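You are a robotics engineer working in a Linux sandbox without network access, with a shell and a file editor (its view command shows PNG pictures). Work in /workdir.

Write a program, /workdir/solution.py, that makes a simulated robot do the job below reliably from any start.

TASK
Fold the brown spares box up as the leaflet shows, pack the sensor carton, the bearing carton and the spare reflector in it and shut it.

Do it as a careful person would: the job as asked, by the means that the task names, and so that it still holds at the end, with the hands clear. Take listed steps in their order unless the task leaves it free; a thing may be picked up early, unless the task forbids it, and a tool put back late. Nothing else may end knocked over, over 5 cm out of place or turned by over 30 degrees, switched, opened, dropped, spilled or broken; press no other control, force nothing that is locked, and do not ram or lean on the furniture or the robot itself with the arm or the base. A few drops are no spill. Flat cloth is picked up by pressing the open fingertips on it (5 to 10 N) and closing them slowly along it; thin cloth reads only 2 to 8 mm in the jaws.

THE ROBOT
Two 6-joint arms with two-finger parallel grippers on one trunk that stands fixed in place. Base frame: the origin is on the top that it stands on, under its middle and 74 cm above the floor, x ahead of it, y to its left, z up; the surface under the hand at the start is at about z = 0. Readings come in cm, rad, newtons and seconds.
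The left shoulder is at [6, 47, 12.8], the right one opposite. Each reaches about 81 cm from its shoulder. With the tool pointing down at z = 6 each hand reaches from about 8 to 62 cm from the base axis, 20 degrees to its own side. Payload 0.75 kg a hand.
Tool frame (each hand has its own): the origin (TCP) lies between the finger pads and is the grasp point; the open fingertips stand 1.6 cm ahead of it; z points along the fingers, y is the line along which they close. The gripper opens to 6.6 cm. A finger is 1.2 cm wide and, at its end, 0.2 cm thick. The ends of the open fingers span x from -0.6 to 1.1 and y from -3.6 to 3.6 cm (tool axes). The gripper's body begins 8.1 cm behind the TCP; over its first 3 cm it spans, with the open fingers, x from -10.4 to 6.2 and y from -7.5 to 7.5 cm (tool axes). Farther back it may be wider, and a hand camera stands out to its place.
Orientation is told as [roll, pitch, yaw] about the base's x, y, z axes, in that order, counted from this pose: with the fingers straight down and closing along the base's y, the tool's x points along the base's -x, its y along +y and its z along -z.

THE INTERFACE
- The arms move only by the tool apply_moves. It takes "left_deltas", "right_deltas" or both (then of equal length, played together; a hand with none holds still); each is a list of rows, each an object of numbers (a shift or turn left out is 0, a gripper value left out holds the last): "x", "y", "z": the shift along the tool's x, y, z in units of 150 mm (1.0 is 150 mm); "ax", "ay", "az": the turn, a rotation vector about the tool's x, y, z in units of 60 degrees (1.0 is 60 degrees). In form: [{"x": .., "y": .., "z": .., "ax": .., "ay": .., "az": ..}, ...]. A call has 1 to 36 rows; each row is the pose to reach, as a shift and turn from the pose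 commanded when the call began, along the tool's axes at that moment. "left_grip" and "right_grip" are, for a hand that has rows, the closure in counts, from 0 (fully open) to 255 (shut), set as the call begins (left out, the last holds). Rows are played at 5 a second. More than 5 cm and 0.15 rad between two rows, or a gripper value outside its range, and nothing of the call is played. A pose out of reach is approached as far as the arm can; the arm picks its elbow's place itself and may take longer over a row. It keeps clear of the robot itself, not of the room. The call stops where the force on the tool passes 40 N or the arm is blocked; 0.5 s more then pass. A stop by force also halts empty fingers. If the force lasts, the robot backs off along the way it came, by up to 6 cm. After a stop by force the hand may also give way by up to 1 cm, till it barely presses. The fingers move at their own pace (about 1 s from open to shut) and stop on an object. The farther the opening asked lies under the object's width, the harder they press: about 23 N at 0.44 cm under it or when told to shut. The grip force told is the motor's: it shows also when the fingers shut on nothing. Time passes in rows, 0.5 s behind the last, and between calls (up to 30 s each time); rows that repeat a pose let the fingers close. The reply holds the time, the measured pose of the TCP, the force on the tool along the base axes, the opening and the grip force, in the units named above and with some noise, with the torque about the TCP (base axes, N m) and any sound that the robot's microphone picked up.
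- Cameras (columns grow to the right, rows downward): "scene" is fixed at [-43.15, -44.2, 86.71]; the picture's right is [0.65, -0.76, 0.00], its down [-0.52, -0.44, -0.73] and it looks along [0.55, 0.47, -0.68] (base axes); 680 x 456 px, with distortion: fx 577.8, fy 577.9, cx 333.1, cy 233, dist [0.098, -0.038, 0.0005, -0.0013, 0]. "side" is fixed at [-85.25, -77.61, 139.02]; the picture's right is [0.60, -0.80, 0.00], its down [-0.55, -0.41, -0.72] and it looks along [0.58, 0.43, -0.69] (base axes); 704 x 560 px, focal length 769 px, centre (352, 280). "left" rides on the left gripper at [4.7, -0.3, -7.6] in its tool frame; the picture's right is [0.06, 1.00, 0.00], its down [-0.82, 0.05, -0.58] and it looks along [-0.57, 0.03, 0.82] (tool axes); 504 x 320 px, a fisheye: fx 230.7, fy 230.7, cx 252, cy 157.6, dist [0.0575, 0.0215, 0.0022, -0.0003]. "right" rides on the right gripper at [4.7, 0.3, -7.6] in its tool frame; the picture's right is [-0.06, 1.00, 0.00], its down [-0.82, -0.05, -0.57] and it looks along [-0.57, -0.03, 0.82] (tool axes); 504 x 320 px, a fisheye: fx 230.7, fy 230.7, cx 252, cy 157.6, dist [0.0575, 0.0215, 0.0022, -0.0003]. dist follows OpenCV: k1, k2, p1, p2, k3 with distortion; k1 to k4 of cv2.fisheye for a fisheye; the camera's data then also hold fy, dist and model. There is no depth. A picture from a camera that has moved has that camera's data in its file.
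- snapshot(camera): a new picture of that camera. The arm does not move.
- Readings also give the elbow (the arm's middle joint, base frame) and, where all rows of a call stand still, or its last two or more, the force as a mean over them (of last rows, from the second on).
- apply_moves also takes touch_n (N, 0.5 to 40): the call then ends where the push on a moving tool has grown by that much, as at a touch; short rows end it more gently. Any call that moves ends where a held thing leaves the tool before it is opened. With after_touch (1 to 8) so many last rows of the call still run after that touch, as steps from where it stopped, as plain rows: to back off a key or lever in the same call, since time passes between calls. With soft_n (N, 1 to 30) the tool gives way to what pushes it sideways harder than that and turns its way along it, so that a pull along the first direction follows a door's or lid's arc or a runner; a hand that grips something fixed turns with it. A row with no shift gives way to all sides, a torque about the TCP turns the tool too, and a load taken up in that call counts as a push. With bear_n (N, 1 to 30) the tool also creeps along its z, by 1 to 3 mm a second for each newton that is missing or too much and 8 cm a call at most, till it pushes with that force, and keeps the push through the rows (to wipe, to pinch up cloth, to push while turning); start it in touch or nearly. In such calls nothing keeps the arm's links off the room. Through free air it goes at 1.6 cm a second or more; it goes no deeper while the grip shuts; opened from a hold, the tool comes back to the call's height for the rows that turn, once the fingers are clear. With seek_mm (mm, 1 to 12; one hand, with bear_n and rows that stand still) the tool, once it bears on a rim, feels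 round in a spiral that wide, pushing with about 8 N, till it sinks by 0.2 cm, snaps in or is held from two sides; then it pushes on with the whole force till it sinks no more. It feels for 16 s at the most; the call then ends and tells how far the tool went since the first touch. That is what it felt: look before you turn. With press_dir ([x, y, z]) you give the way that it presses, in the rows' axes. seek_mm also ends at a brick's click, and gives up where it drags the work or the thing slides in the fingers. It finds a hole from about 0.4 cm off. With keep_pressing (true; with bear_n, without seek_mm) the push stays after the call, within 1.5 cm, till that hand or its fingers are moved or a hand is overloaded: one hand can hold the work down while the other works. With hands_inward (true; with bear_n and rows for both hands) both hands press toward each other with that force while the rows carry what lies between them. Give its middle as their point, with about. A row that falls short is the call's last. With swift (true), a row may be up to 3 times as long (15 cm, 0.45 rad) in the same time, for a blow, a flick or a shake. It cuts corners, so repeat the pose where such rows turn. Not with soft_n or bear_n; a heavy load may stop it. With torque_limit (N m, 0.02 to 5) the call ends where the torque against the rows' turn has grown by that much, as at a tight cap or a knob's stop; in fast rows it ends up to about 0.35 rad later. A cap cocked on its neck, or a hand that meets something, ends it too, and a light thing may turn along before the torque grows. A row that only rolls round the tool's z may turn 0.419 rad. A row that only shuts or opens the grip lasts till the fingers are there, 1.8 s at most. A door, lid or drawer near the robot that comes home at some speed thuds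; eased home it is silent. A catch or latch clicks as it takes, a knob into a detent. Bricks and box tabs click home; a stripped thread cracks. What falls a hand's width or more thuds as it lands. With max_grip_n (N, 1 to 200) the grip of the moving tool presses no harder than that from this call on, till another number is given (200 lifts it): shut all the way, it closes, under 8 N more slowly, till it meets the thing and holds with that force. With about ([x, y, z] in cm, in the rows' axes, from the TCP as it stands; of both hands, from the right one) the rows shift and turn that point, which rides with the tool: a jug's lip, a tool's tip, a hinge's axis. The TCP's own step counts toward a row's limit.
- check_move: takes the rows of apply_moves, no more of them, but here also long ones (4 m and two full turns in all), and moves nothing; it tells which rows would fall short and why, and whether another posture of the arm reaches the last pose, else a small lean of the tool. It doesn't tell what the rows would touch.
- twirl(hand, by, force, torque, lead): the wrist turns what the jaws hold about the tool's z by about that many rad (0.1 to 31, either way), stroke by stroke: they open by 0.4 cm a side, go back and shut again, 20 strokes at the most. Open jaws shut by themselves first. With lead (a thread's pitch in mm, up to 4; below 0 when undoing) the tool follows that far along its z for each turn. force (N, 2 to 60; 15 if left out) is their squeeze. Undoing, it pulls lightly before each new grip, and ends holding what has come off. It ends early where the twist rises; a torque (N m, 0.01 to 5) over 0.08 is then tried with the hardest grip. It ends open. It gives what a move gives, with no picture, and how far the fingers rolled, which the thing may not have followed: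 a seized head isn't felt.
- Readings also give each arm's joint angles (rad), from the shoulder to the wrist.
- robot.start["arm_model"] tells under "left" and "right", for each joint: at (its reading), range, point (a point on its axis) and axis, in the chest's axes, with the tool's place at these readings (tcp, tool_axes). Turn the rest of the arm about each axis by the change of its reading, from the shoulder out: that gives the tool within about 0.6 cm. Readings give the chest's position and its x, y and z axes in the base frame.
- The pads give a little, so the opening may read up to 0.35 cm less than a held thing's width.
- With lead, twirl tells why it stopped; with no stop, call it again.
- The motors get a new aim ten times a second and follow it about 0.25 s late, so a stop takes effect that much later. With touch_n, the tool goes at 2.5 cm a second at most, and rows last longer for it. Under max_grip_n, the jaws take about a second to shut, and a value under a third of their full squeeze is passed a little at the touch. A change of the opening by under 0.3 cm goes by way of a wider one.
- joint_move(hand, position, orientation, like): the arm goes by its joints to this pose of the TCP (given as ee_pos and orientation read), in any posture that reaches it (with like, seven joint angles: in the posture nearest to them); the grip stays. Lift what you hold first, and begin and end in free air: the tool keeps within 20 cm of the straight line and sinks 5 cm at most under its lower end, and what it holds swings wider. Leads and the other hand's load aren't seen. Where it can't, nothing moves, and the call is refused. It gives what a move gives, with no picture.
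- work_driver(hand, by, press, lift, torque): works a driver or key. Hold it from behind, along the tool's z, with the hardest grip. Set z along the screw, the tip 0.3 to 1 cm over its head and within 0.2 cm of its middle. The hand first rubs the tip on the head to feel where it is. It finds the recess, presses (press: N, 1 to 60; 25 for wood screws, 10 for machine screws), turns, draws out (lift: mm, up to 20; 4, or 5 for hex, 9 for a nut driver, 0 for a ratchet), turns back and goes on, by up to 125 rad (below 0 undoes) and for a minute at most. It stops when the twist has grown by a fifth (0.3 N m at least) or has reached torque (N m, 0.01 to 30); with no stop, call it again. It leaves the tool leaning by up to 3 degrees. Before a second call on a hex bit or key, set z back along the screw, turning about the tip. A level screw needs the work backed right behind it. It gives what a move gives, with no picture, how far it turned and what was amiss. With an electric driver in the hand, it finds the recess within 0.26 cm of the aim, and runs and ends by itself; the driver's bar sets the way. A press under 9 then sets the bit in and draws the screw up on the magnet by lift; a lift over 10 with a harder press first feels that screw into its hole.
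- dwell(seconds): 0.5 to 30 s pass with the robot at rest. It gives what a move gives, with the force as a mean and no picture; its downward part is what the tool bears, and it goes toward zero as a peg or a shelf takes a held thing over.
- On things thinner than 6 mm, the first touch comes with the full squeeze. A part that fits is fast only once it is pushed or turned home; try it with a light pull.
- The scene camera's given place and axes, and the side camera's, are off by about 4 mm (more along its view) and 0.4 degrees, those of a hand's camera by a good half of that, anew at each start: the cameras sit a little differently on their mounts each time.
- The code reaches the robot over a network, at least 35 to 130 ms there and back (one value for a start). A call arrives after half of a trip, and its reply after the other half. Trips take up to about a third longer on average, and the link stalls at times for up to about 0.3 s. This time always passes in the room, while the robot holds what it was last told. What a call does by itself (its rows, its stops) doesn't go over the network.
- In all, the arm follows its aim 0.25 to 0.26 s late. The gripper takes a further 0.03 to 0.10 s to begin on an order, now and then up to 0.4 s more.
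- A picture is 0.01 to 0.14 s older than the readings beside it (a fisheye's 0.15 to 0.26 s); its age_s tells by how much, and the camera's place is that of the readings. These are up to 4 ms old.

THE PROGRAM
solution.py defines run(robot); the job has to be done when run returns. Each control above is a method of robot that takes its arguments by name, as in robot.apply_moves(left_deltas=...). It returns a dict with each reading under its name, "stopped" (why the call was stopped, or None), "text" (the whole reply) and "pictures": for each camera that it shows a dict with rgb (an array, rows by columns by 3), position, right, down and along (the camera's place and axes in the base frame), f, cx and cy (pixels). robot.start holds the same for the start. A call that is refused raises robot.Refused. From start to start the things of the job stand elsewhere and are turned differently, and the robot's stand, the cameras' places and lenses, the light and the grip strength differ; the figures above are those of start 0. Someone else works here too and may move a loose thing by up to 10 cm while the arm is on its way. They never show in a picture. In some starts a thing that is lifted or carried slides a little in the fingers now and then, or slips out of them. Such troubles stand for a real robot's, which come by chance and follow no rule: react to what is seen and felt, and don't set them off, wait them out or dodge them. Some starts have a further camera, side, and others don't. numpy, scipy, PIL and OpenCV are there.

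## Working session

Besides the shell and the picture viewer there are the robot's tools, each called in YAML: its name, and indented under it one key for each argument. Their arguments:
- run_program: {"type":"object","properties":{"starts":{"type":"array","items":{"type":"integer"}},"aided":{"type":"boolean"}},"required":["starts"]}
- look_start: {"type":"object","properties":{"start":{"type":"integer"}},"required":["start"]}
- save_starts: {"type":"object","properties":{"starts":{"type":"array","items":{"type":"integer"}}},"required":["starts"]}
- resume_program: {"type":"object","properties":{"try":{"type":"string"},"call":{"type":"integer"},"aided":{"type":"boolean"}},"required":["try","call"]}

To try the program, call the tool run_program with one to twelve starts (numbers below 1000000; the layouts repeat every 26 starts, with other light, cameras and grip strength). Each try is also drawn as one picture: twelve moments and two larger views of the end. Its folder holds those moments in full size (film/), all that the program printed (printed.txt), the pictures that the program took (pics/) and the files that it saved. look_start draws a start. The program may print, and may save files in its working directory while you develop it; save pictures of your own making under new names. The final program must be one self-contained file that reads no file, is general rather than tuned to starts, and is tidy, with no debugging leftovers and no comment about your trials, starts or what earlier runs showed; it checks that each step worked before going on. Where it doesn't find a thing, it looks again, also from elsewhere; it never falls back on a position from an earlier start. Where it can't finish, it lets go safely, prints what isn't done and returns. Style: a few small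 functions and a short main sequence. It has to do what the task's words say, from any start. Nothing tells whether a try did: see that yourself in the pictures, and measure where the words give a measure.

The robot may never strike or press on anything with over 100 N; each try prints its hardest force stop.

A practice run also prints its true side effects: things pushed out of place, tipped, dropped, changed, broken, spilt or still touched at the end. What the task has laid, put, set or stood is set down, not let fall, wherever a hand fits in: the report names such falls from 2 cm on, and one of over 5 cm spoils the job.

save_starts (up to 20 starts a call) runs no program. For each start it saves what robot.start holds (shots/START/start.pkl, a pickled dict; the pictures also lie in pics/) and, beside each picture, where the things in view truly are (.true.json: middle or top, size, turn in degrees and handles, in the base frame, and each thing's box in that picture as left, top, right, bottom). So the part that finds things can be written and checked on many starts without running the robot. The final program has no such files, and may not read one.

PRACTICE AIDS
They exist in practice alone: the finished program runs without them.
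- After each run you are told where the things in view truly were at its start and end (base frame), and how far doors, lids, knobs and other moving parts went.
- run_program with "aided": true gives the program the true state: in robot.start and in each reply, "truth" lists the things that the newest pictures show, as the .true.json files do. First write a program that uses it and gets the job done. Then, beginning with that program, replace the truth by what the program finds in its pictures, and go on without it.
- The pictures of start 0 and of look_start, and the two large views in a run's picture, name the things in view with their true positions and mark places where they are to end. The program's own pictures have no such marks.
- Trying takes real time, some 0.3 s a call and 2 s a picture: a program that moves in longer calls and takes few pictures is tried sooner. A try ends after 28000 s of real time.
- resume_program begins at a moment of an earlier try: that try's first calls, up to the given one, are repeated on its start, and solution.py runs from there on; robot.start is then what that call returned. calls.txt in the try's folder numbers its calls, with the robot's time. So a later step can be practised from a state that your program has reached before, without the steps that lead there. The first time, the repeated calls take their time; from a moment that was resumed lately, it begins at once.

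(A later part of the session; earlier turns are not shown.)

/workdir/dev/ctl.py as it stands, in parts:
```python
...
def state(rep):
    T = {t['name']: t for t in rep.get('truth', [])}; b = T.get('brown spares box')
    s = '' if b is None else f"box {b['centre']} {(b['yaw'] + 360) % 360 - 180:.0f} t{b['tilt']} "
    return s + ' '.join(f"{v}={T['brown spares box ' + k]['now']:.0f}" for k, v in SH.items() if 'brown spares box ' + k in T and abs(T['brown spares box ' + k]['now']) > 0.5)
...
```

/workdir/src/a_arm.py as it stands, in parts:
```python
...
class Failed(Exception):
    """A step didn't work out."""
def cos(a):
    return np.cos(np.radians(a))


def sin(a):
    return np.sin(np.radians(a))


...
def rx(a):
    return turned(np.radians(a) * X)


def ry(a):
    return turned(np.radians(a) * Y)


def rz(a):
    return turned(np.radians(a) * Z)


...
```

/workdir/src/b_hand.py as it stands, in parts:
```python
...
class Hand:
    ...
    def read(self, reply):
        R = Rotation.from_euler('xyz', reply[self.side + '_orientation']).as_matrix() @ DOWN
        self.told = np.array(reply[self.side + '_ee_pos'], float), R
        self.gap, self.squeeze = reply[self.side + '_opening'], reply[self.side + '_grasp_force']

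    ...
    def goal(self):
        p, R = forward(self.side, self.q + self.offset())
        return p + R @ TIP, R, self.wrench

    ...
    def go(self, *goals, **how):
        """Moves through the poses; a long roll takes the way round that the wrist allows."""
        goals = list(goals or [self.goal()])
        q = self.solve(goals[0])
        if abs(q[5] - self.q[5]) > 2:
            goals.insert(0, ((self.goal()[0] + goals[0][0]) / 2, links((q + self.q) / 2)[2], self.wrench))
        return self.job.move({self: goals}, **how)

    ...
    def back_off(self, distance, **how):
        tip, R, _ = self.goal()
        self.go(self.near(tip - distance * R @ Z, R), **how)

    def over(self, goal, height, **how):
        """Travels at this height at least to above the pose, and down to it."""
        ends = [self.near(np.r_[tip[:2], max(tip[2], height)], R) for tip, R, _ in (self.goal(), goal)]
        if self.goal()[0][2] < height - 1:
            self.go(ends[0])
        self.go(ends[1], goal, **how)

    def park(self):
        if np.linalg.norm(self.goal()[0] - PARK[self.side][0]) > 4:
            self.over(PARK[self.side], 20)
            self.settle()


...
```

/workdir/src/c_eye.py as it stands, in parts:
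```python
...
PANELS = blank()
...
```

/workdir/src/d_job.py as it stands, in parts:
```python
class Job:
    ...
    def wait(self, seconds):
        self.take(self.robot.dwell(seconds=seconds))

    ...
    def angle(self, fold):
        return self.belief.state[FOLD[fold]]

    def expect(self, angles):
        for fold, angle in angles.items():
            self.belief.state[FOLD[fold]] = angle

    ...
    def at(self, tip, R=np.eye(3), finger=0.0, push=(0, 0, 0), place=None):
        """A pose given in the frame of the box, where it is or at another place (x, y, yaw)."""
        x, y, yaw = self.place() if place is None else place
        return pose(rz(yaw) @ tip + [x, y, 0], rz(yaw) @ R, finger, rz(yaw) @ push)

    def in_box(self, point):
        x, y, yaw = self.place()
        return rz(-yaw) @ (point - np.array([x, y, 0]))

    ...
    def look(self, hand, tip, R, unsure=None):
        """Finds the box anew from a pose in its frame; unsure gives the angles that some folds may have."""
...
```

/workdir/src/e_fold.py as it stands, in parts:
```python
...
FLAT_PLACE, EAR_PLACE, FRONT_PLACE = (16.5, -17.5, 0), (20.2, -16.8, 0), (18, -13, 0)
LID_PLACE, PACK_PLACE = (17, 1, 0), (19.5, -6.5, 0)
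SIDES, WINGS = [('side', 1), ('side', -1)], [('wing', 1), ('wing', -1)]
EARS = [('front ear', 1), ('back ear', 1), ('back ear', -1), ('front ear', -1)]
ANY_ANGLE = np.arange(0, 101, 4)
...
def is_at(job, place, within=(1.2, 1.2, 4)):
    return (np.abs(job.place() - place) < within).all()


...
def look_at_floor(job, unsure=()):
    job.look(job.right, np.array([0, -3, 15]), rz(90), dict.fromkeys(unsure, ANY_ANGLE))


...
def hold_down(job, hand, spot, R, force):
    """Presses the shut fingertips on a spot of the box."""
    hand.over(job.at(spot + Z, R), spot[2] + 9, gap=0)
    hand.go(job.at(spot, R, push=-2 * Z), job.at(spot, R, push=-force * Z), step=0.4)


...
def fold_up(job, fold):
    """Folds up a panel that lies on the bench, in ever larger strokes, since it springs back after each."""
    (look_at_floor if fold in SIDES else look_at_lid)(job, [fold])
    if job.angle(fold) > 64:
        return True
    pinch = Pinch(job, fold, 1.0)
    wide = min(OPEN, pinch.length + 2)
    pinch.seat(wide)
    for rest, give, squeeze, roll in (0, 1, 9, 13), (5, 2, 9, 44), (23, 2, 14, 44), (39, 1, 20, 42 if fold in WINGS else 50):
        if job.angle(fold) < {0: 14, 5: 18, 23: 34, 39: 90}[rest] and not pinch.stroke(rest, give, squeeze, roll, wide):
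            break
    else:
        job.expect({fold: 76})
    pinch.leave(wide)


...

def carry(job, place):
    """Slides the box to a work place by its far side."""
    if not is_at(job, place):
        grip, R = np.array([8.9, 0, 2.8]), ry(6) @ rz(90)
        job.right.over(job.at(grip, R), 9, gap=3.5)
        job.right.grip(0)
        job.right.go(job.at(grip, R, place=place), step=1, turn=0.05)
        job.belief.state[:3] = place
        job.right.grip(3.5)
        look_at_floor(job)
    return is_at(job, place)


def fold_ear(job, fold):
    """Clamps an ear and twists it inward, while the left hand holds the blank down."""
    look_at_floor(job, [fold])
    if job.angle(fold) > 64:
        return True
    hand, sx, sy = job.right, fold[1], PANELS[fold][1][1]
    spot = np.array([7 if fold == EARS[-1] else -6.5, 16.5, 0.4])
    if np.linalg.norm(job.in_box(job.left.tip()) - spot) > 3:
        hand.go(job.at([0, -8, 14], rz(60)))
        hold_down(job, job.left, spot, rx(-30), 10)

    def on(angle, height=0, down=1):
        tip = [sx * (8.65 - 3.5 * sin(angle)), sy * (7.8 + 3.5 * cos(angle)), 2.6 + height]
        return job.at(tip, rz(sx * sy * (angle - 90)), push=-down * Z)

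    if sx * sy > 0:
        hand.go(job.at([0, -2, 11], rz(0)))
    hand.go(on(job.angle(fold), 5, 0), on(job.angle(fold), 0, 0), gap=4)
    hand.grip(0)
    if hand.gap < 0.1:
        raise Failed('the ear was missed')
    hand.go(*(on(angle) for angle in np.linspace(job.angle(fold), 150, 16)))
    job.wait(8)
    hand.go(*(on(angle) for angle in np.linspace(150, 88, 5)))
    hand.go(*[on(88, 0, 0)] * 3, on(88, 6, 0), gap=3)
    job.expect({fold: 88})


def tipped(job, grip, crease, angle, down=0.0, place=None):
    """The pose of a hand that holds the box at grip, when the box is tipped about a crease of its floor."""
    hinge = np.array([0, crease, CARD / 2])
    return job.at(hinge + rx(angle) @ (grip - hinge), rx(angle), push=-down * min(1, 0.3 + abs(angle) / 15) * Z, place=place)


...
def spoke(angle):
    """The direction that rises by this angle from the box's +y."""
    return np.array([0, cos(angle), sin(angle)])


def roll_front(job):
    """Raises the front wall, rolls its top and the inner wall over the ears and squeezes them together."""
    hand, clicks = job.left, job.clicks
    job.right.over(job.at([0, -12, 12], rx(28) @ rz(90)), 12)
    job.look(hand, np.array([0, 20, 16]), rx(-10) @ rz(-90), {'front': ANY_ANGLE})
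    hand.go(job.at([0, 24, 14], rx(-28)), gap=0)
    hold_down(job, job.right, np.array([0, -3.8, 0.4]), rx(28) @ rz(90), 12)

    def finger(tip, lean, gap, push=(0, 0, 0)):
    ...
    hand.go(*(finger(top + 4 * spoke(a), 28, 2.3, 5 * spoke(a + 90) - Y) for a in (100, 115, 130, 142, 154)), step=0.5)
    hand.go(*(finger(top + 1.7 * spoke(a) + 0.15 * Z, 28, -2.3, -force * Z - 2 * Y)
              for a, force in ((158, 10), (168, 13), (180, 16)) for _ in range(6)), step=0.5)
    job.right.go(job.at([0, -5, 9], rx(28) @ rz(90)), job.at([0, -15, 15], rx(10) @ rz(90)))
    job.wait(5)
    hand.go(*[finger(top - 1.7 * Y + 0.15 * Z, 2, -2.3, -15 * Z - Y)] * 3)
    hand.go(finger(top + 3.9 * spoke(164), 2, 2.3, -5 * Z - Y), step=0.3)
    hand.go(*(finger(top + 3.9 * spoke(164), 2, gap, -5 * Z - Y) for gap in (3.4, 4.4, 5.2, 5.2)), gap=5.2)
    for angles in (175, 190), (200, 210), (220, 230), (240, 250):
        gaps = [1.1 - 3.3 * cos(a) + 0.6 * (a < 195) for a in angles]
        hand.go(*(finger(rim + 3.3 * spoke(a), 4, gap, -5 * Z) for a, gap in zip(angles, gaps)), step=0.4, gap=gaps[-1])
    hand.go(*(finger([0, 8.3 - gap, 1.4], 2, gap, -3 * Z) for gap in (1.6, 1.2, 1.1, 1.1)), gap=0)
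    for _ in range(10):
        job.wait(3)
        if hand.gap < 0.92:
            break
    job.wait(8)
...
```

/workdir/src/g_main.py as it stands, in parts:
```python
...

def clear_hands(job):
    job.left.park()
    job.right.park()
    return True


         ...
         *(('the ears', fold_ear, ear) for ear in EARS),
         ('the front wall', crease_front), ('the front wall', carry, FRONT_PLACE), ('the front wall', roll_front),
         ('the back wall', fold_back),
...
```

View /workdir/pics/m.png

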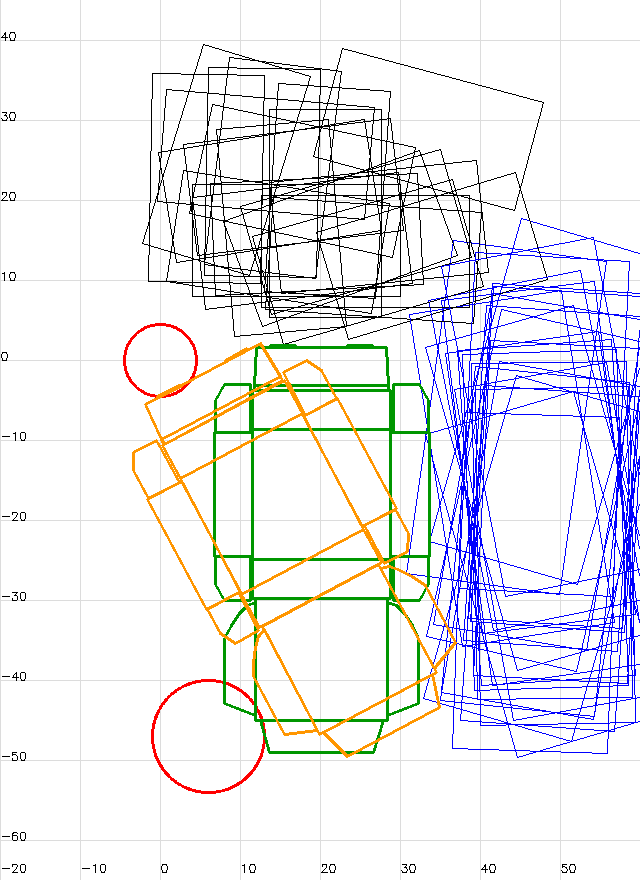

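```bash
cd /workdir
python3 - <<'E'
p='src/e_fold.py'; s=open(p).read()
a=s.index('def carry('); b=s.index('def tipped(')
s=s[:a]+'''def carry(job, *places):
    """Slides the box through these places by its far side."""
    if not is_at(job, places[-1]):
        grip, R = np.array([8.9, 0, 2.8]), ry(6) @ rz(90)
        job.right.over(job.at(grip, R), 9, gap=3.5)
        job.right.grip(0)
        job.right.go(*(job.at(grip, R, place=place) for leg in zip((job.place(), *places), places)
                       for place in np.linspace(*leg, 5)[1:]), step=1, turn=0.05)
        job.belief.state[:3] = places[-1]
        job.right.grip(3.5)
        look_at_floor(job)
    return is_at(job, places[-1])


def fold_ear(job, fold):
    """Clamps an ear and twists it inward, while the left hand holds the blank down.

    The front ears are bent less, so that they spring against the front wall when it is rolled over them."""
    look_at_floor(job)
    hand, sx, sy = job.right, fold[1], PANELS[fold][1][1]
    most, rest = (120, 70) if sy > 0 else (150, 88)
    spot = np.array([7 if fold == EARS[-1] else -6.5, 16.5, 0.4])
    if np.linalg.norm(job.in_box(job.left.tip()) - spot) > 3:
        hand.go(job.at([0, -8, 14], rz(60)))
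        hold_down(job, job.left, spot, rx(-30), 10)

    def on(angle, height=0, down=1):
        tip = [sx * (8.65 - 3.5 * sin(angle)), sy * (7.8 + 3.5 * cos(angle)), 2.6 + height]
        return job.at(tip, rz(sx * sy * (angle - 90)), push=-down * Z)

    if sx * sy > 0:
        hand.go(job.at([0, -2, 11], rz(0)))
    hand.go(on(job.angle(fold), 5, 0), on(job.angle(fold), 0, 0), gap=4)
    hand.grip(0)
    if hand.gap < 0.1:
        raise Failed('the ear was missed')
    hand.go(*(on(angle) for angle in np.linspace(job.angle(fold), most, 16)))
    job.wait(8)
    held = hand.gap > 0.1
    job.expect({fold: rest if held else rest / 2})
    hand.go(*(on(angle) for angle in np.linspace(most, rest, 5)))
    hand.go(*[on(rest, 0, 0)] * 3, on(rest, 6, 0), gap=3)
    return held


'''+s[b:]
s=s.replace("LID_PLACE, PACK_PLACE = (17, 1, 0), (19.5, -6.5, 0)","TURN_PLACE, TIP_PLACE, LID_PLACE, PACK_PLACE = (14.5, -18.5, -12), (10.5, -18.5, -65), (17, 1, 0), (19.5, -6.5, 0)")
s=s.replace("42 if fold in WINGS else 50","42 if fold in WINGS else 54 if fold in SIDES else 50")
open(p,'w').write(s)
p='src/g_main.py'; s=open(p).read()
s=s.replace("""         ('the front wall', crease_front), ('the front wall', carry, FRONT_PLACE), ('the front wall', roll_front),""","""         ('the front wall', clear_left), ('the front wall', carry, TURN_PLACE, TIP_PLACE), ('the front wall', crease_front),
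         ('the front wall', carry, TURN_PLACE, FRONT_PLACE), ('the front wall', roll_front),""")
s=s.replace("def clear_hands","def clear_left(job):\n    job.left.park()\n    return True\n\n\ndef clear_hands")
open(p,'w').write(s)
E
./mk 17 054_start3 8; for s in 0 6 3 11; do grep -E '^[^ C]' runs/054_start$s/log.txt | awk '/^# 2/{p=1} /^# 8/{p=0} p&&!/^#/' | cut -c1-100 ; echo; done
```

```text
resume at call 173
V 24 ok 304 0.99 [19.6 -9.7  5.1] [ 0.1 -0.1  0.1]
V 37 ok 278 1.0 [ 17.2 -17.1   0.8] [ 0.  -0.1 -0.2]
V 68 ok 273 1.0 [ 17.3 -17.3   0.6] [ 0.1 -0.3 -0.4] S+=0/0
V 100 ok 266 0.99 [ 16.1 -17.3  -1.9] [ 0.2 -0.3  0.1] S+=78/77
V 109 ok 268 0.98 [ 20.3 -17.    0.2] [ 0.2 -0.3  0.2]
V 113 ok 271 0.98 [ 20.2 -17.    0.2] [ 0.1 -0.3  0.2] S-=1/0
V 132 ok 255 0.95 [ 21.4 -17.1  -0.3] [ 0.2 -0.3 -0.3] S-=16/20
!! 143 stroke:679 stopped in row 5 (right hand): the held thing left the tool; the commanded pose is
V 150 ok 239 0.91 [ 23.  -17.4  -1.4] [ 0.2 -0.4 -0.4] S-=31/35
V 164 ok 242 0.87 [ 24.1 -17.4  -2.9] [ 0.  -0.3  0.1] S-=60/57
V 181 ok 234 0.84 [ 25.2 -17.2  -3. ] [ 0.1 -0.3 -0. ] S-=78/77
V 190 ok 289 0.98 [ 20.2 -16.7  -0.3] [ 0.1 -0.4 -0.3]

V 25 ok 243 0.98 [ 11.2 -23.   36.5] [-0.1 -0.   0.5]
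V 38 ok 261 0.99 [ 16.2 -19.3  10.9] [-0.2 -0.  -0.1]
V 51 ok 268 1.0 [ 16.6 -18.1   2.8] [-0.2 -0.2 -0.2]
V 82 ok 266 0.99 [ 16.3 -18.    2.7] [-0.5 -0.1 -0.3] S+=1/0
V 114 ok 260 0.99 [ 15.5 -18.5   2. ] [-0.4 -0.1  0. ] S+=77/77
V 123 ok 229 0.99 [ 20.1 -17.1   0.4] [-0.5 -0.1 -0.6]
V 127 ok 227 0.99 [ 20.1 -17.1   0.4] [-0.5 -0.1 -0.6] S-=0/0
V 146 ok 253 1.0 [ 21.5 -16.9   0.6] [-0.5 -0.1 -0.4] S-=22/23
V 168 ok 287 0.99 [ 22.3 -16.6   1.8] [-0.6 -0.2 -0.2] S-=78/76
V 177 ok 275 1.0 [ 19.8 -16.7  -0.1] [-0.6 -0.2 -0.1]

V 25 ok 216 0.95 [ 13.5 -22.1  -8.5] [ 0.7 -0.1  0.5]
V 38 ok 227 0.95 [ 14.8 -18.1  -6.4] [ 0.7 -0.1  0.6]
V 51 ok 212 0.96 [ 16.  -17.4  -1.7] [ 0.6 -0.1  0.3]
V 82 ok 201 0.94 [ 15.8 -17.4  -1.5] [ 0.4 -0.1  0.5] S+=1/0
V 114 ok 206 0.94 [ 14.8 -17.5  -4.1] [ 0.3 -0.2  0.9] S+=76/76
V 123 ok 210 0.96 [ 19.9 -16.8   0.3] [ 0.4 -0.1  0.3]
V 127 ok 206 0.96 [ 19.9 -16.9   0.3] [ 0.4 -0.2  0.3] S-=1/0
V 141 ok 207 0.96 [ 20.3 -16.9   0.8] [ 0.4 -0.1  0.8] S-=1/1
V 173 ok 218 0.98 [ 21.3 -16.8   1.7] [ 0.4 -0.2  0.7] S-=78/77

V 25 ok 243 0.96 [ 13.4 -15.4  -6.4] [-0.3 -0.1 -0.4]
V 38 ok 254 0.97 [ 16.4 -17.1  -2. ] [-0.3 -0.1 -0. ]
V 69 ok 246 0.96 [ 16.2 -17.3  -2. ] [-0.5 -0.3  0. ] S+=3/0
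V 101 ok 240 0.97 [ 15.2 -17.4  -3.9] [-0.4 -0.3  0.1] S+=77/77
V 110 ok 260 0.97 [ 20.2 -16.9   0.2] [-0.4 -0.3  0.2]
V 114 ok 263 0.99 [ 20.2 -16.9   0.3] [-0.4 -0.3  0.3] S-=4/0
V 133 ok 255 0.98 [ 21.3 -17.1  -0.8] [-0.4 -0.3  0.2] S-=21/20
V 155 ok 265 0.99 [ 22.2 -17.2  -3. ] [-0.4 -0.4  0. ] S-=78/77
V 164 ok 269 1.0 [ 19.9 -16.5   0.1] [-0.4 -0.3  0.1]
```

resume_program:
  try: "054_start3"
  call: 173
  aided: true

```text
start 3: the program ran to its end; ended at 981 s after 295 calls; force stops 0; side effects: none; picture: runs/055_start3/film.png
truly, at the start (base frame, cm): brown spares box middle [12.8, -22.0, 0.2], turned 171.0 degrees; sensor carton middle [13.1, 16.1, 1.5], turned 176.0 degrees; brown spares box inside top [12.8, -22.1, 0.3], turned 171.0 degrees; bearing carton middle [14.1, 24.0, 1.4], turned 176.0 degrees; spare reflector middle [15.1, 31.9, 1.3], turned 169.0 degrees; brown spares box left front ear middle [25.4, -13.0, 0.2], turned to -0.0 degrees (shut 90.0, open 0.0); brown spares box inner wall middle [15.2, -6.1, 0.2], turned to 0.0 degrees (shut 90.0, open 0.0); orange wiper middle [35.2, 35.7, 1.9], its own corners [[25.3, 33.6, 2.6], [26.5, 41.3, 0.1], [45.1, 45.6, 0.1], [32.3, 31.2, 1.0]], 28% lying open; brown spares box wall top middle [14.8, -8.8, 0.2], turned to -0.0 degrees (shut 90.0, open 0.0); brown spares box front wall middle [14.4, -11.5, 0.2], turned to -0.0 degrees (shut 90.0, open 0.0); blue t-shirt middle [57.2, 37.6, 4.6], its own corners (two of the hem, then the upper outer ends) [[47.3, 41.9, 0.2], [50.5, 40.0, 0.1], [47.5, 33.6, 3.1], [47.5, 35.1, 0.4]], the middle of its top edge [63.0, 35.4, 7.9], 13% lying open; leaflet middle [48.3, -19.1, 13.3], turned -86.0 degrees; spares tray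 middle [14.1, 24.0, 0.7], turned 173.0 degrees; brown spares box left side middle [23.8, -23.6, 0.2], turned to 0.0 degrees (shut 90.0, open 0.0); brown spares box right front ear middle [3.5, -9.7, 0.2], turned to -0.0 degrees (shut 90.0, open 0.0); brown spares box right side middle [1.9, -20.3, 0.2], turned to 0.0 degrees (shut 90.0, open 0.0)
truly, at the end (base frame, cm): brown spares box middle [18.4, -18.9, 0.2], turned 180.0 degrees; sensor carton middle [13.1, 16.1, 1.5], turned 176.0 degrees; brown spares box inside top [18.4, -19.1, 0.3], turned 180.0 degrees; bearing carton middle [14.1, 24.0, 1.4], turned 176.0 degrees; spare reflector middle [15.1, 31.9, 1.3], turned 169.0 degrees; orange wiper middle [35.2, 35.7, 1.9], its own corners [[25.3, 33.6, 2.6], [26.5, 41.3, 0.1], [45.1, 45.6, 0.1], [32.3, 31.2, 1.0]], 28% lying open; brown spares box left lid wing middle [28.3, -39.9, 0.2], turned to 0.1 degrees (shut 90.0, open 0.0); brown spares box left back ear middle [25.0, -26.9, 3.1], turned to 87.2 degrees (shut 90.0, open 0.0); brown spares box lid middle [18.3, -39.5, 0.2], turned to 0.0 degrees (shut 90.0, open 0.0); brown spares box lid flap middle [18.2, -49.1, 0.2], turned to 0.0 degrees (shut 90.0, open 0.0); brown spares box back wall middle [18.3, -29.5, 0.2], turned to -0.0 degrees (shut 90.0, open 0.0); brown spares box right back ear middle [11.7, -26.8, 3.1], turned to 86.7 degrees (shut 90.0, open 0.0); brown spares box left side middle [27.6, -19.0, 2.5], turned to 75.7 degrees (shut 90.0, open 0.0); brown spares box right lid wing middle [8.2, -39.8, 0.2], turned to 0.2 degrees (shut 90.0, open 0.0); blue t-shirt middle [57.2, 37.6, 4.6], its own corners (two of the hem, then the upper outer ends) [[47.3, 41.9, 0.2], [50.5, 40.0, 0.1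], [47.5, 33.6, 3.1], [47.5, 35.1, 0.4]], the middle of its top edge [63.0, 35.4, 7.9], 13% lying open; leaflet middle [48.3, -19.1, 13.3], turned -86.0 degrees
truly, parts that move: brown spares box left front ear turns from 90 (shut) to 0 (open) degrees: -0 at the start, -1.5 to 130.7 on the way, 76.6 at the end; brown spares box inner wall turns from 90 (shut) to 0 (open) degrees: 0 at the start, -2.8 to 14.6 on the way, 1.1 at the end; brown spares box wall top turns from 90 (shut) to 0 (open) degrees: -0 at the start, -0.4 to 133.5 on the way, 72.8 at the end; brown spares box front wall turns from 90 (shut) to 0 (open) degrees: -0 at the start, -1 to 98.1 on the way, 13.3 at the end; brown spares box left side turns from 90 (shut) to 0 (open) degrees: 0 at the start, 0 to 131 on the way, 75.7 at the end; brown spares box right front ear turns from 90 (shut) to 0 (open) degrees: -0 at the start, -0.4 to 131.2 on the way, 76.8 at the end; brown spares box right side turns from 90 (shut) to 0 (open) degrees: 0 at the start, 0 to 131.1 on the way, 75.7 at the end; brown spares box left lid wing turns from 90 (shut) to 0 (open) degrees: 0 at the start, 0 to 0.2 on the way, 0.1 at the end
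Not done: the front wall
```

```bash
cd /workdir; ./L '055*' | head -42; n=$(grep '^# 16' runs/055*/log.txt | cut -d' ' -f3); ./C 055_start3 $n $((n+42)) | grep -v view:
```

```text
== 055_start3
# 8 173 fold_ear [('front ear', 1)] 20:45:31
V 177 ok 221 0.99 [ 21.3 -16.8   1.6] [ 0.4 -0.2  0.6]
# 9 187 fold_ear [('back ear', 1)] 20:46:07
V 192 ok 191 0.97 [ 21.3 -16.8   1.8] [ 0.4 -0.2  0.8]
# 10 198 fold_ear [('back ear', -1)] 20:46:41
V 203 ok 199 0.99 [ 21.2 -16.8   1.3] [ 0.4 -0.1  0.3]
# 11 210 fold_ear [('front ear', -1)] 20:47:15
V 215 ok 201 0.98 [ 21.4 -16.7   2.2] [ 0.4 -0.1  0.2]
# 12 225 clear_left [] 20:47:50
# 13 227 carry [(14.5, -18.5, -12), 20:47:54
V 236 ok 209 0.97 [ 11.4 -17.9 -64.7] [ 0.3 -0.2  0.3]
# 14 236 crease_front [] 20:48:10
V 240 ok 205 0.98 [ 11.4 -17.9 -64.7] [ 0.3 -0.2  0.3] FW=0/0
V 251 ok 191 0.96 [ 10.4 -17.2 -68. ] [ 0.4 -0.2  0. ] FW=22/22
# 15 251 carry [(14.5, -18.5, -12), 20:48:35
V 260 ok 211 0.99 [ 17.8 -12.8   0.1] [ 0.4 -0.2  0.1]
# 16 260 roll_front [] 20:48:52
V 265 ok 288 0.99 [ 17.8 -12.8   0. ] [ 0.4 -0.2  0. ] FW=21/22
V 298 LOST 185 0.74 [ 17.8 -12.8   0. ] [0.1 4.1 1. ] S+=89/77 S-=89/77 FE+=89/77 FE-=89/77 FW=90/47 WT=80/51 IW=100/2
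V 302 ok 183 0.75 [ 17.9 -14.    0.1] [0.2 2.9 1.1] S-=85/77 FE+=89/77 FE-=89/77 FW=95/47 WT=80/51 IW=100/2
V 335 LOST 178 0.71 [ 17.9 -14.    0.1] [-0.5  4.9  0.1] S+=89/76 S-=89/76 FE+=89/77 FE-=89/77 FW=90/13 WT=80/73 IW=100/1
V 339 LOST 181 0.72 [ 17.9 -14.    0.1] [-0.5  4.9  0.1] S+=89/76 S-=89/76 FE+=89/77 FE-=89/77 FW=90/13 WT=80/73 IW=100/1
V 343 LOST 188 0.64 [ 17.9 -14.    0.1] [-0.5  4.9  0.1] S+=89/76 S-=89/76 FE+=89/77 FE-=89/77 FW=90/13 WT=80/73 IW=100/1
V 347 LOST 175 0.6 [ 17.9 -14.    0.1] [-0.5  4.9  0.1] S+=89/76 S-=89/76 FE+=89/77 FE-=89/77 FW=90/13 WT=80/73 IW=100/1
!! FAILED 347 the box was not recognised ['run:1075', 'persist:962', 'roll_front:815', 'look:548']
V 361 LOST 180 0.7 [ 17.9 -14.    0.1] [-0.5  4.9  0.1] S+=89/76 S-=89/76 FE+=89/77 FE-=89/77 FW=90/13 WT=80/73 IW=100/1
V 365 LOST 179 0.72 [ 17.9 -14.    0.1] [-0.5  4.9  0.1] S+=89/76 S-=89/76 FE+=89/77 FE-=89/77 FW=90/13 WT=80/73 IW=100/1
V 369 LOST 194 0.64 [ 17.9 -14.    0.1] [-0.5  4.9  0.1] S+=89/76 S-=89/76 FE+=89/77 FE-=89/77 FW=90/13 WT=80/73 IW=100/1
V 373 LOST 176 0.6 [ 17.9 -14.    0.1] [-0.5  4.9  0.1] S+=89/76 S-=89/76 FE+=89/77 FE-=89/77 FW=90/13 WT=80/73 IW=100/1
!! FAILED 373 the box was not recognised ['run:1075', 'persist:962', 'roll_front:815', 'look:548']
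V 387 LOST 178 0.71 [ 17.9 -14.    0.1] [-0.5  4.9  0.1] S+=89/76 S-=89/76 FE+=89/77 FE-=89/77 FW=90/13 WT=80/73 IW=100/1
V 391 LOST 185 0.7 [ 17.9 -14.    0.1] [-0.5  4.9  0.1] S+=89/76 S-=89/76 FE+=89/77 FE-=89/77 FW=90/13 WT=80/73 IW=100/1
V 395 LOST 195 0.64 [ 17.9 -14.    0.1] [-0.5  4.9  0.1] S+=89/76 S-=89/76 FE+=89/77 FE-=89/77 FW=90/13 WT=80/73 IW=100/1
V 399 LOST 172 0.59 [ 17.9 -14.    0.1] [-0.5  4.9  0.1] S+=89/76 S-=89/76 FE+=89/77 FE-=89/77 FW=90/13 WT=80/73 IW=100/1
!! FAILED 399 the box was not recognised ['run:1075', 'persist:962', 'roll_front:815', 'look:548']
V 413 LOST 176 0.71 [ 17.9 -14.    0.1] [-0.5  4.9  0.1] S+=89/76 S-=89/76 FE+=89/77 FE-=89/77 FW=90/13 WT=80/73 IW=100/1
V 417 LOST 181 0.7 [ 17.9 -14.    0.1] [-0.5  4.9  0.1] S+=89/76 S-=89/76 FE+=89/77 FE-=89/77 FW=90/13 WT=80/73 IW=100/1
V 421 LOST 192 0.64 [ 17.9 -14.    0.1] [-0.5  4.9  0.1] S+=89/76 S-=89/76 FE+=89/77 FE-=89/77 FW=90/13 WT=80/73 IW=100/1
V 425 LOST 171 0.59 [ 17.9 -14.    0.1] [-0.5  4.9  0.1] S+=89/76 S-=89/76 FE+=89/77 FE-=89/77 FW=90/13 WT=80/73 IW=100/1
!! FAILED 425 the box was not recognised ['run:1075', 'persist:962', 'roll_front:815', 'look:548']
V 439 LOST 167 0.7 [ 17.9 -14.    0.1] [-0.5  4.9  0.1] S+=89/76 S-=89/76 FE+=89/77 FE-=89/77 FW=90/13 WT=80/73 IW=100/1
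  261 roll_front:814 r -0.1,-11.8,12.1 e-0.1,0.2,0.1 F0,2,1 w6.57/0
V 265 ok 288 0.99 [ 17.8 -12.8   0. ] [ 0.4 -0.2  0. ] FW=21/22
  266 roll_front:816 l 0.2,24.1,14.0 e0.2,0.1,0.0 F-0,-2,0 w0.00/26
  267 hold_down:640 r -0.2,-3.5,1.6 e-0.2,0.3,0.2 F-0,2,1 w0.00/23
  268 hold_down:641 r -0.3,-3.7,0.4 e-0.3,0.1,0.0 F-2,-2,25 w0.00/24
  269 roll_front:823 l 0.1,17.6,2.6 e0.1,0.1,0.0 F0,1,0 w0.00/25
  270 roll_front:824 l 0.2,9.0,8.8 e0.2,0.1,0.0 F1,5,-1 w0.00/26 FE+=86 IW=7 WT=8 FW=80 S+=70 FE-=86 S-=72
  271 roll_front:827 l -0.2,9.4,8.5 e-0.2,-0.1,0.2 F1,-2,-0 w2.28/0 FE+=88 WT=6 FW=86 FE-=88
  272 roll_front:828 l 0.0,5.3,6.3 e0.0,-0.2,0.1 F-0,7,8 w2.31/1 FE+=116 IW=12 WT=42 FW=97 FE-=116
  273 roll_front:829 l 0.1,5.1,6.0 e0.1,-0.2,0.3 F1,2,25 w2.13/0 FE+=126 IW=6 WT=56 S+=73 FE-=126
  274 roll_front:831 r 0.0,-14.9,15.0 e0.0,0.1,-0.0 F-1,0,-2 w0.00/23 WT=58 S-=74
  275 roll_front:832 r 0.0,-14.9,15.1 e0.0,0.1,0.1 F-0,1,-1 w0.00/23 FE+=128 IW=4 WT=61 FE-=129
  276 roll_front:833 l -0.1,5.2,5.6 e-0.1,-0.1,0.4 F-2,6,24 w2.28/0 FE+=131 IW=15 WT=56 S+=76 FE-=131 S-=76
  277 roll_front:834 l -0.2,5.4,5.8 e-0.2,-0.1,-0.2 F1,-3,3 w2.31/1 FE+=126 IW=10 WT=60 FW=95 FE-=126
  278 roll_front:835 l -0.4,6.9,5.8 e-0.4,-0.0,-0.1 F1,-5,5 w5.25/0 box 17.5,-13.3,0.0 FE+=118 IW=9 FW=94 FE-=118 BE+=87
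  279 roll_front:838 l -0.2,6.6,5.4 e-0.2,-0.1,1.2 F-2,3,19 w4.89/0 FE+=122 IW=13 FW=95 S+=78 FE-=122 S-=79
  280 roll_front:838 l -0.1,6.1,5.1 e-0.1,-0.4,2.0 F-2,4,25 w3.90/0 IW=14 WT=64 S+=81 S-=81
  281 roll_front:838 l -0.1,5.8,5.1 e-0.1,-1.1,2.8 F0,-4,22 w3.27/2 FE+=124 FE-=124
  282 roll_front:838 l -0.1,6.1,5.1 e-0.1,-1.3,3.3 F1,-7,22 w2.22/2 FE+=121 IW=8 WT=74 FW=91 S+=82 FE-=120 S-=82
  283 roll_front:839 l -0.2,6.4,5.0 e-0.2,-1.4,3.6 F-0,-5,22 w0.00/24 FE+=118 IW=2 WT=80 S+=85 FE-=118 S-=85
  284 roll_front:841 l -0.2,6.4,5.0 e-0.2,-1.3,3.6 F-0,-4,22 w0.00/23
  285 roll_front:844 l -0.2,6.5,4.9 e-0.2,-1.3,3.5 F-0,-3,22 w0.00/24 WT=83
  286 roll_front:845 l -0.0,7.9,7.1 e-0.0,-0.0,0.1 F0,0,-1 w2.49/0 box 17.7,-13.7,-1.0 FE+=83 WT=66 FW=67 S+=78 FE-=83 S-=78
  287 roll_front:847 l -0.1,7.7,7.0 e-0.1,0.1,-0.0 F1,-4,0 w0.00/26 box 17.7,-14.9,-1.0 FE+=81 WT=54 FW=61 FE-=81
  288 roll_front:851 l -0.0,7.9,4.3 e-0.0,0.3,-0.8 F-1,1,2 w0.00/25 box 17.7,-16.4,-1.0 FE+=78 WT=52 FW=54 FE-=78
  289 roll_front:851 l -0.1,8.5,3.0 e-0.1,0.9,-2.1 F-0,1,0 w0.00/26 box 17.7,-16.9,-1.0 FE+=77 FW=47
  290 roll_front:851 l -0.2,9.1,1.6 e-0.2,1.5,-3.5 F0,-0,1 w0.00/26
  291 roll_front:852 l 0.1,7.9,10.1 e0.1,-0.1,0.1 F-0,1,-1 w0.00/25
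  292 park:194 l 0.1,7.9,19.9 e0.1,-0.1,-0.1 F-2,5,-2 w0.00/26
  293 park:194 l 14.6,57.6,22.0 e0.3,-0.1,-0.0 F-1,0,-2 w0.00/26
  294 roll_front:814 r -0.1,-11.9,12.1 e-0.1,0.1,0.1 F0,2,1 w0.00/23
V 298 LOST 185 0.74 [ 17.8 -12.8   0. ] [0.1 4.1 1. ] S+=89/77 S-=89/77 FE+=89/77 FE-=89/77 FW=90/47 WT=80/51 IW=100/2
V 302 ok 183 0.75 [ 17.9 -14.    0.1] [0.2 2.9 1.1] S-=85/77 FE+=89/77 FE-=89/77 FW=95/47 WT=80/51 IW=100/2
```

```bash
cd /workdir
python3 - <<'E'
p='src/e_fold.py'; s=open(p).read()
s=s.replace('''holds the blank down.

    The front ears are bent less, so that they spring against the front wall when it is rolled over them."""''','''holds the blank down."""''')
s=s.replace("most, rest = (120, 70) if sy > 0 else (150, 88)","most, rest = 151, 88")
a=s.index('def roll_front('); b=s.index('    for angles in (175, 190)')
s=s[:a]+'''def hold_side(job, s):
    """Clamps a side so that it stands upright, and presses the box to the bench."""
    hand, grip, R = job.right, np.array([8.65 * s, -2.5, 1.3]), ry(-10 * s) @ rx(26) @ rz(90)
    hand.go(job.at(grip + [0, -3, 7], R), job.at(grip + [s, -2, 4], R), job.at(grip + 0.3 * s * X, R), gap=5)
    hand.go(*[job.at(grip, R)] * 6, gap=0)
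    hand.go(job.at(grip, R, push=-10 * Z))


def leave_side(job):
    tip, R, _ = job.right.goal()
    job.right.go(*[(tip, R, np.zeros(6))] * 3, gap=5)
    job.right.back_off(8)


def roll_front(job):
    """Raises the front wall, rolls its top and the inner wall over the ears and squeezes them together."""
    hand, clicks = job.left, job.clicks
    job.right.over(job.at([0, -12, 12], rx(26) @ rz(90)), 12)
    job.look(hand, np.array([0, 20, 16]), rx(-10) @ rz(-90), {'front': ANY_ANGLE})
    hand.go(job.at([0, 24, 14], rx(-28)), gap=0)
    hold_side(job, 1)

    def finger(tip, lean, gap, push=(0, 0, 0)):
        return job.at(tip, rx(-lean), -gap / 2, push)

    foot, top, rim = np.array([[0, 8.15, 0.15], [0, 8.1, 4.95], [0, 7.45, 4.95]])
    hand.go(finger([0, 19.3, 7], 28, 0), finger([0, 17.5, 2.6], 28, 0))
    hand.go(*(finger(foot + 8.6 * spoke(a), 28, 0, 2 * spoke(a + 90) - cos(a) * spoke(a))
              for a in np.linspace(18, 85, 8)), step=0.8)
    job.expect({'front': 50})
    hand.go(*(finger(foot + 8.7 * spoke(88), 28, gap, -2 * Y) for gap in (0, 1.2, 2.4, 3.6, 4.6, 5.2, 5.2)), gap=5.2)
    for a in (100, 115, 130, 142, 154, 164, 172):
        hand.go(finger(top + 4 * spoke(a), 28, 5.2, 5 * spoke(a + 90) - Y), step=0.5)
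    leave_side(job)
    hold_side(job, -1)
    job.wait(2)
    leave_side(job)
    job.right.go(job.at([0, -15, 15], rx(10) @ rz(90)))
    hand.go(finger(top + 4 * spoke(172), 4, 5.2, -5 * Z - Y))
'''+s[b:]
open(p,'w').write(s)
E
cat > dev/exp.py <<'E'
def experiment(job): roll_front(job)
E
./mk 17 054_start3 14 +exp
```

```text
resume at call 268
```

resume_program:
  try: "054_start3"
  call: 268
  aided: true

```text
start 3: the program ran to its end; ended at 709 s after 45 calls; force stops 0; side effects: none; picture: runs/056_start3/film.png
truly, at the start (base frame, cm): brown spares box middle [12.8, -22.0, 0.2], turned 171.0 degrees; sensor carton middle [13.1, 16.1, 1.5], turned 176.0 degrees; brown spares box inside top [12.8, -22.1, 0.3], turned 171.0 degrees; bearing carton middle [14.1, 24.0, 1.4], turned 176.0 degrees; spare reflector middle [15.1, 31.9, 1.3], turned 169.0 degrees; brown spares box left front ear middle [25.4, -13.0, 0.2], turned to -0.0 degrees (shut 90.0, open 0.0); brown spares box inner wall middle [15.2, -6.1, 0.2], turned to 0.0 degrees (shut 90.0, open 0.0); orange wiper middle [35.2, 35.7, 1.9], its own corners [[25.3, 33.6, 2.6], [26.5, 41.3, 0.1], [45.1, 45.6, 0.1], [32.3, 31.2, 1.0]], 28% lying open; brown spares box wall top middle [14.8, -8.8, 0.2], turned to -0.0 degrees (shut 90.0, open 0.0); brown spares box front wall middle [14.4, -11.5, 0.2], turned to -0.0 degrees (shut 90.0, open 0.0); blue t-shirt middle [57.2, 37.6, 4.6], its own corners (two of the hem, then the upper outer ends) [[47.3, 41.9, 0.2], [50.5, 40.0, 0.1], [47.5, 33.6, 3.1], [47.5, 35.1, 0.4]], the middle of its top edge [63.0, 35.4, 7.9], 13% lying open; leaflet middle [48.3, -19.1, 13.3], turned -86.0 degrees; spares tray middle [14.1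, 24.0, 0.7], turned 173.0 degrees; brown spares box left side middle [23.8, -23.6, 0.2], turned to 0.0 degrees (shut 90.0, open 0.0); brown spares box right front ear middle [3.5, -9.7, 0.2], turned to -0.0 degrees (shut 90.0, open 0.0); brown spares box right side middle [1.9, -20.3, 0.2], turned to 0.0 degrees (shut 90.0, open 0.0)
truly, at the end (base frame, cm): brown spares box middle [18.0, -12.5, 0.4], turned 179.0 degrees; sensor carton middle [13.1, 16.1, 1.5], turned 176.0 degrees; brown spares box inside top [18.0, -12.6, 0.5], turned 179.0 degrees; bearing carton middle [14.1, 24.0, 1.4], turned 176.0 degrees; spare reflector middle [15.1, 31.9, 1.3], turned 169.0 degrees; brown spares box left back ear middle [23.9, -20.5, 3.0], turned to 87.1 degrees (shut 90.0, open 0.0); brown spares box right back ear middle [11.9, -20.3, 3.0], turned to 87.1 degrees (shut 90.0, open 0.0); brown spares box back wall middle [17.9, -23.0, 0.5], turned to -3.5 degrees (shut 90.0, open 0.0); brown spares box lid middle [17.7, -33.1, 0.3], turned to 1.4 degrees (shut 90.0, open 0.0); brown spares box left lid wing middle [27.7, -33.5, 0.3], turned to 0.2 degrees (shut 90.0, open 0.0); brown spares box right lid wing middle [7.7, -33.3, 0.3], turned to 0.5 degrees (shut 90.0, open 0.0); brown spares box left side middle [26.7, -12.5, 2.8], turned to 88.8 degrees (shut 90.0, open 0.0); brown spares box right side middle [9.3, -12.3, 2.8], turned to 88.8 degrees (shut 90.0, open 0.0); brown spares box lid flap middle [17.6, -42.7, 0.2], turned to 0.1 degrees (shut 90.0, open 0.0); orange wiper middle [35.2, 35.7, 1.9], its own corners [[25.3, 33.6, 2.6], [26.5, 41.3, 0.1], [45.1, 45.6, 0.1], [32.3, 31.2, 1.0]], 28% lying open; brown spares box wall top middle [18.1, -4.5, 5.0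], turned to 80.7 degrees (shut 90.0, open 0.0)
truly, parts that move: brown spares box left front ear turns from 90 (shut) to 0 (open) degrees: -0 at the start, -2.3 to 149.2 on the way, 89.6 at the end; brown spares box inner wall turns from 90 (shut) to 0 (open) degrees: 0 at the start, 0 to 107.5 on the way, 98.3 at the end; brown spares box wall top turns from 90 (shut) to 0 (open) degrees: -0 at the start, -0.3 to 98.4 on the way, 80.7 at the end; brown spares box front wall turns from 90 (shut) to 0 (open) degrees: -0 at the start, -2.7 to 90.5 on the way, 89.5 at the end; brown spares box left side turns from 90 (shut) to 0 (open) degrees: 0 at the start, 0 to 92.1 on the way, 88.8 at the end; brown spares box right front ear turns from 90 (shut) to 0 (open) degrees: -0 at the start, -2 to 146.9 on the way, 89.6 at the end; brown spares box right side turns from 90 (shut) to 0 (open) degrees: 0 at the start, 0 to 91.7 on the way, 88.8 at the end; brown spares box right back ear turns from 90 (shut) to 0 (open) degrees: 0.1 at the start, -0.5 to 149.7 on the way, 87.1 at the end
```

```bash
cd /workdir; ./C 056_start3 274 340 | grep -v view: | sed 's/roll_front//'
```

```text
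  274 :828 l 0.1,24.1,14.1 e0.1,0.1,0.1 F2,-2,-0 w0.00/25
  275 hold_side:812 r 9.0,-2.5,1.3 e0.1,-0.0,0.0 F0,1,1 w4.98/0
  276 hold_side:813 r 8.7,-2.4,1.3 e0.1,0.1,-0.0 F2,1,4 w0.30/33 FW=20 S+=92 BW=0
  277 hold_side:814 r 8.4,-2.7,1.0 e-0.3,-0.2,-0.3 F2,1,11 w0.30/33 box 17.3,-12.7,0.0
  278 :835 l 0.1,17.6,2.7 e0.1,0.1,0.1 F-0,2,0 w0.00/25
  279 :836 l 0.2,9.0,8.9 e0.2,0.1,0.2 F-1,5,-0 w0.00/25 box 17.4,-13.1,0.0 FE+=89 IW=7 WT=8 FW=76
  280 :839 l -0.1,10.6,7.9 e-0.1,-0.1,0.3 F1,-2,0 w5.16/0 IW=5 WT=6 FW=83
  281 :841 l 0.1,9.4,7.9 e0.1,-0.3,0.3 F-1,5,-1 w5.13/0 FW=90 FE-=90
  282 :841 l 0.0,8.6,7.6 e0.0,-0.1,0.2 F-1,6,2 w5.13/0 IW=10 WT=12
  283 :841 l 0.0,7.6,7.0 e0.0,-0.2,0.2 F1,5,3 w5.16/0 IW=13 WT=25 FE-=94
  284 :841 l 0.0,7.0,6.3 e0.0,-0.2,0.1 F-1,5,5 w5.19/1 WT=38 FE-=97
  285 :841 l 0.1,6.6,5.6 e0.1,-0.2,0.1 F0,1,6 w5.22/2 WT=49 FE-=100 S-=80
  286 :841 l 0.1,6.4,4.9 e0.1,-0.2,0.1 F0,1,5 w5.19/1 WT=59 FE-=102 S-=82
  287 :841 l 0.1,6.3,4.4 e0.1,-0.2,0.1 F1,1,6 w5.22/2 WT=66 S-=84
  288 leave_side:819 r 8.5,-2.8,0.9 e-0.2,-0.3,-0.4 F1,-0,-1 w5.04/0 box 17.0,-12.9,-1.0 WT=70
  289 leave_side:820 r 7.3,-6.2,8.2 e-0.1,-0.2,-0.2 F-1,0,-2 w5.04/0
  290 hold_side:812 r -9.0,-2.5,1.3 e-0.0,-0.0,-0.0 F-1,-2,2 w5.04/0 WT=73 S+=88 S-=86
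  291 hold_side:813 r -8.7,-2.4,1.2 e-0.1,0.1,-0.1 F-2,-0,3 w0.39/33 box 17.6,-12.6,2.0 IW=10 WT=78 FE-=90 S-=92
  292 hold_side:814 r -8.7,-2.3,1.2 e-0.0,0.2,-0.1 F-1,1,12 w0.36/33
  293 :844 r -8.7,-2.3,1.2 e-0.0,0.2,-0.1 F-2,1,13 w0.36/33
  294 leave_side:819 r -8.6,-2.4,1.1 e0.1,0.1,-0.2 F-1,-2,-0 w5.01/0 box 18.3,-12.3,4.0 IW=8 WT=81 S-=89
  295 leave_side:820 r -7.4,-6.0,8.3 e0.0,-0.0,-0.1 F0,-0,-2 w5.01/0
  296 :846 r 0.1,-15.0,15.0 e0.1,0.0,-0.0 F0,0,-1 w5.01/0
  297 :847 l -0.3,7.0,4.5 e-0.3,0.2,-0.8 F-0,2,2 w5.16/0 WT=85
  298 :850 l -0.3,7.1,3.4 e-0.3,0.4,-0.8 F0,-2,3 w4.95/0 IW=12 WT=96
  299 :850 l -0.2,6.9,2.7 e-0.2,0.3,-0.4 F0,1,6 w3.96/1 IW=23 WT=98
  300 :850 l -0.3,7.3,1.5 e-0.3,0.3,-0.8 F0,-6,2 w3.24/1 box 18.1,-12.2,2.0 IW=46
  301 :850 l -0.3,7.7,1.3 e-0.3,0.3,-0.4 F1,-3,2 w2.25/12 box 18.0,-12.2,0.0 IW=60 BW=-2
  302 :851 l -0.0,7.9,1.3 e-0.0,0.2,-0.1 F0,-3,2 w1.80/30 IW=80 WT=85 BW=0
  303 :853 l -0.1,8.0,1.3 e-0.1,0.2,-0.1 F1,-2,1 w1.68/27 IW=85 WT=82
  304 :853 l -0.0,8.0,1.3 e-0.0,0.3,-0.1 F1,-2,1 w1.59/24 IW=89 WT=79
  305 :853 l -0.0,8.0,1.3 e-0.0,0.3,-0.0 F0,-2,2 w1.53/21 IW=92 WT=77
  306 :853 l -0.1,8.1,1.3 e-0.1,0.3,-0.1 F1,-3,0 w0.84/29 box 18.0,-12.6,-1.0 IW=108 WT=73 BW=-3
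  307 :856 l -0.1,8.1,1.3 e-0.1,0.4,-0.1 F0,-0,-1 w0.84/29
  308 :857 l -0.0,7.9,7.1 e-0.0,0.0,0.1 F0,0,-1 w2.52/0 IW=104 WT=75
  309 :859 l -0.1,7.7,7.0 e-0.1,0.1,0.0 F0,-4,-0 w0.00/24
  310 :863 l -0.1,7.7,5.0 e-0.1,0.1,-0.1 F-1,2,10 w0.00/24 IW=98 WT=81
!! 310 :863 heard: click, click
  311 :864 l 0.0,7.9,10.0 e0.0,-0.1,0.0 F-1,-0,-1 w0.00/24
  312 park:194 l 0.1,7.9,19.9 e0.1,-0.1,-0.1 F-1,4,-2 w0.00/24
  313 park:194 l 14.0,57.6,22.2 e0.2,-0.1,0.2 F-3,-1,-2 w0.00/25
```

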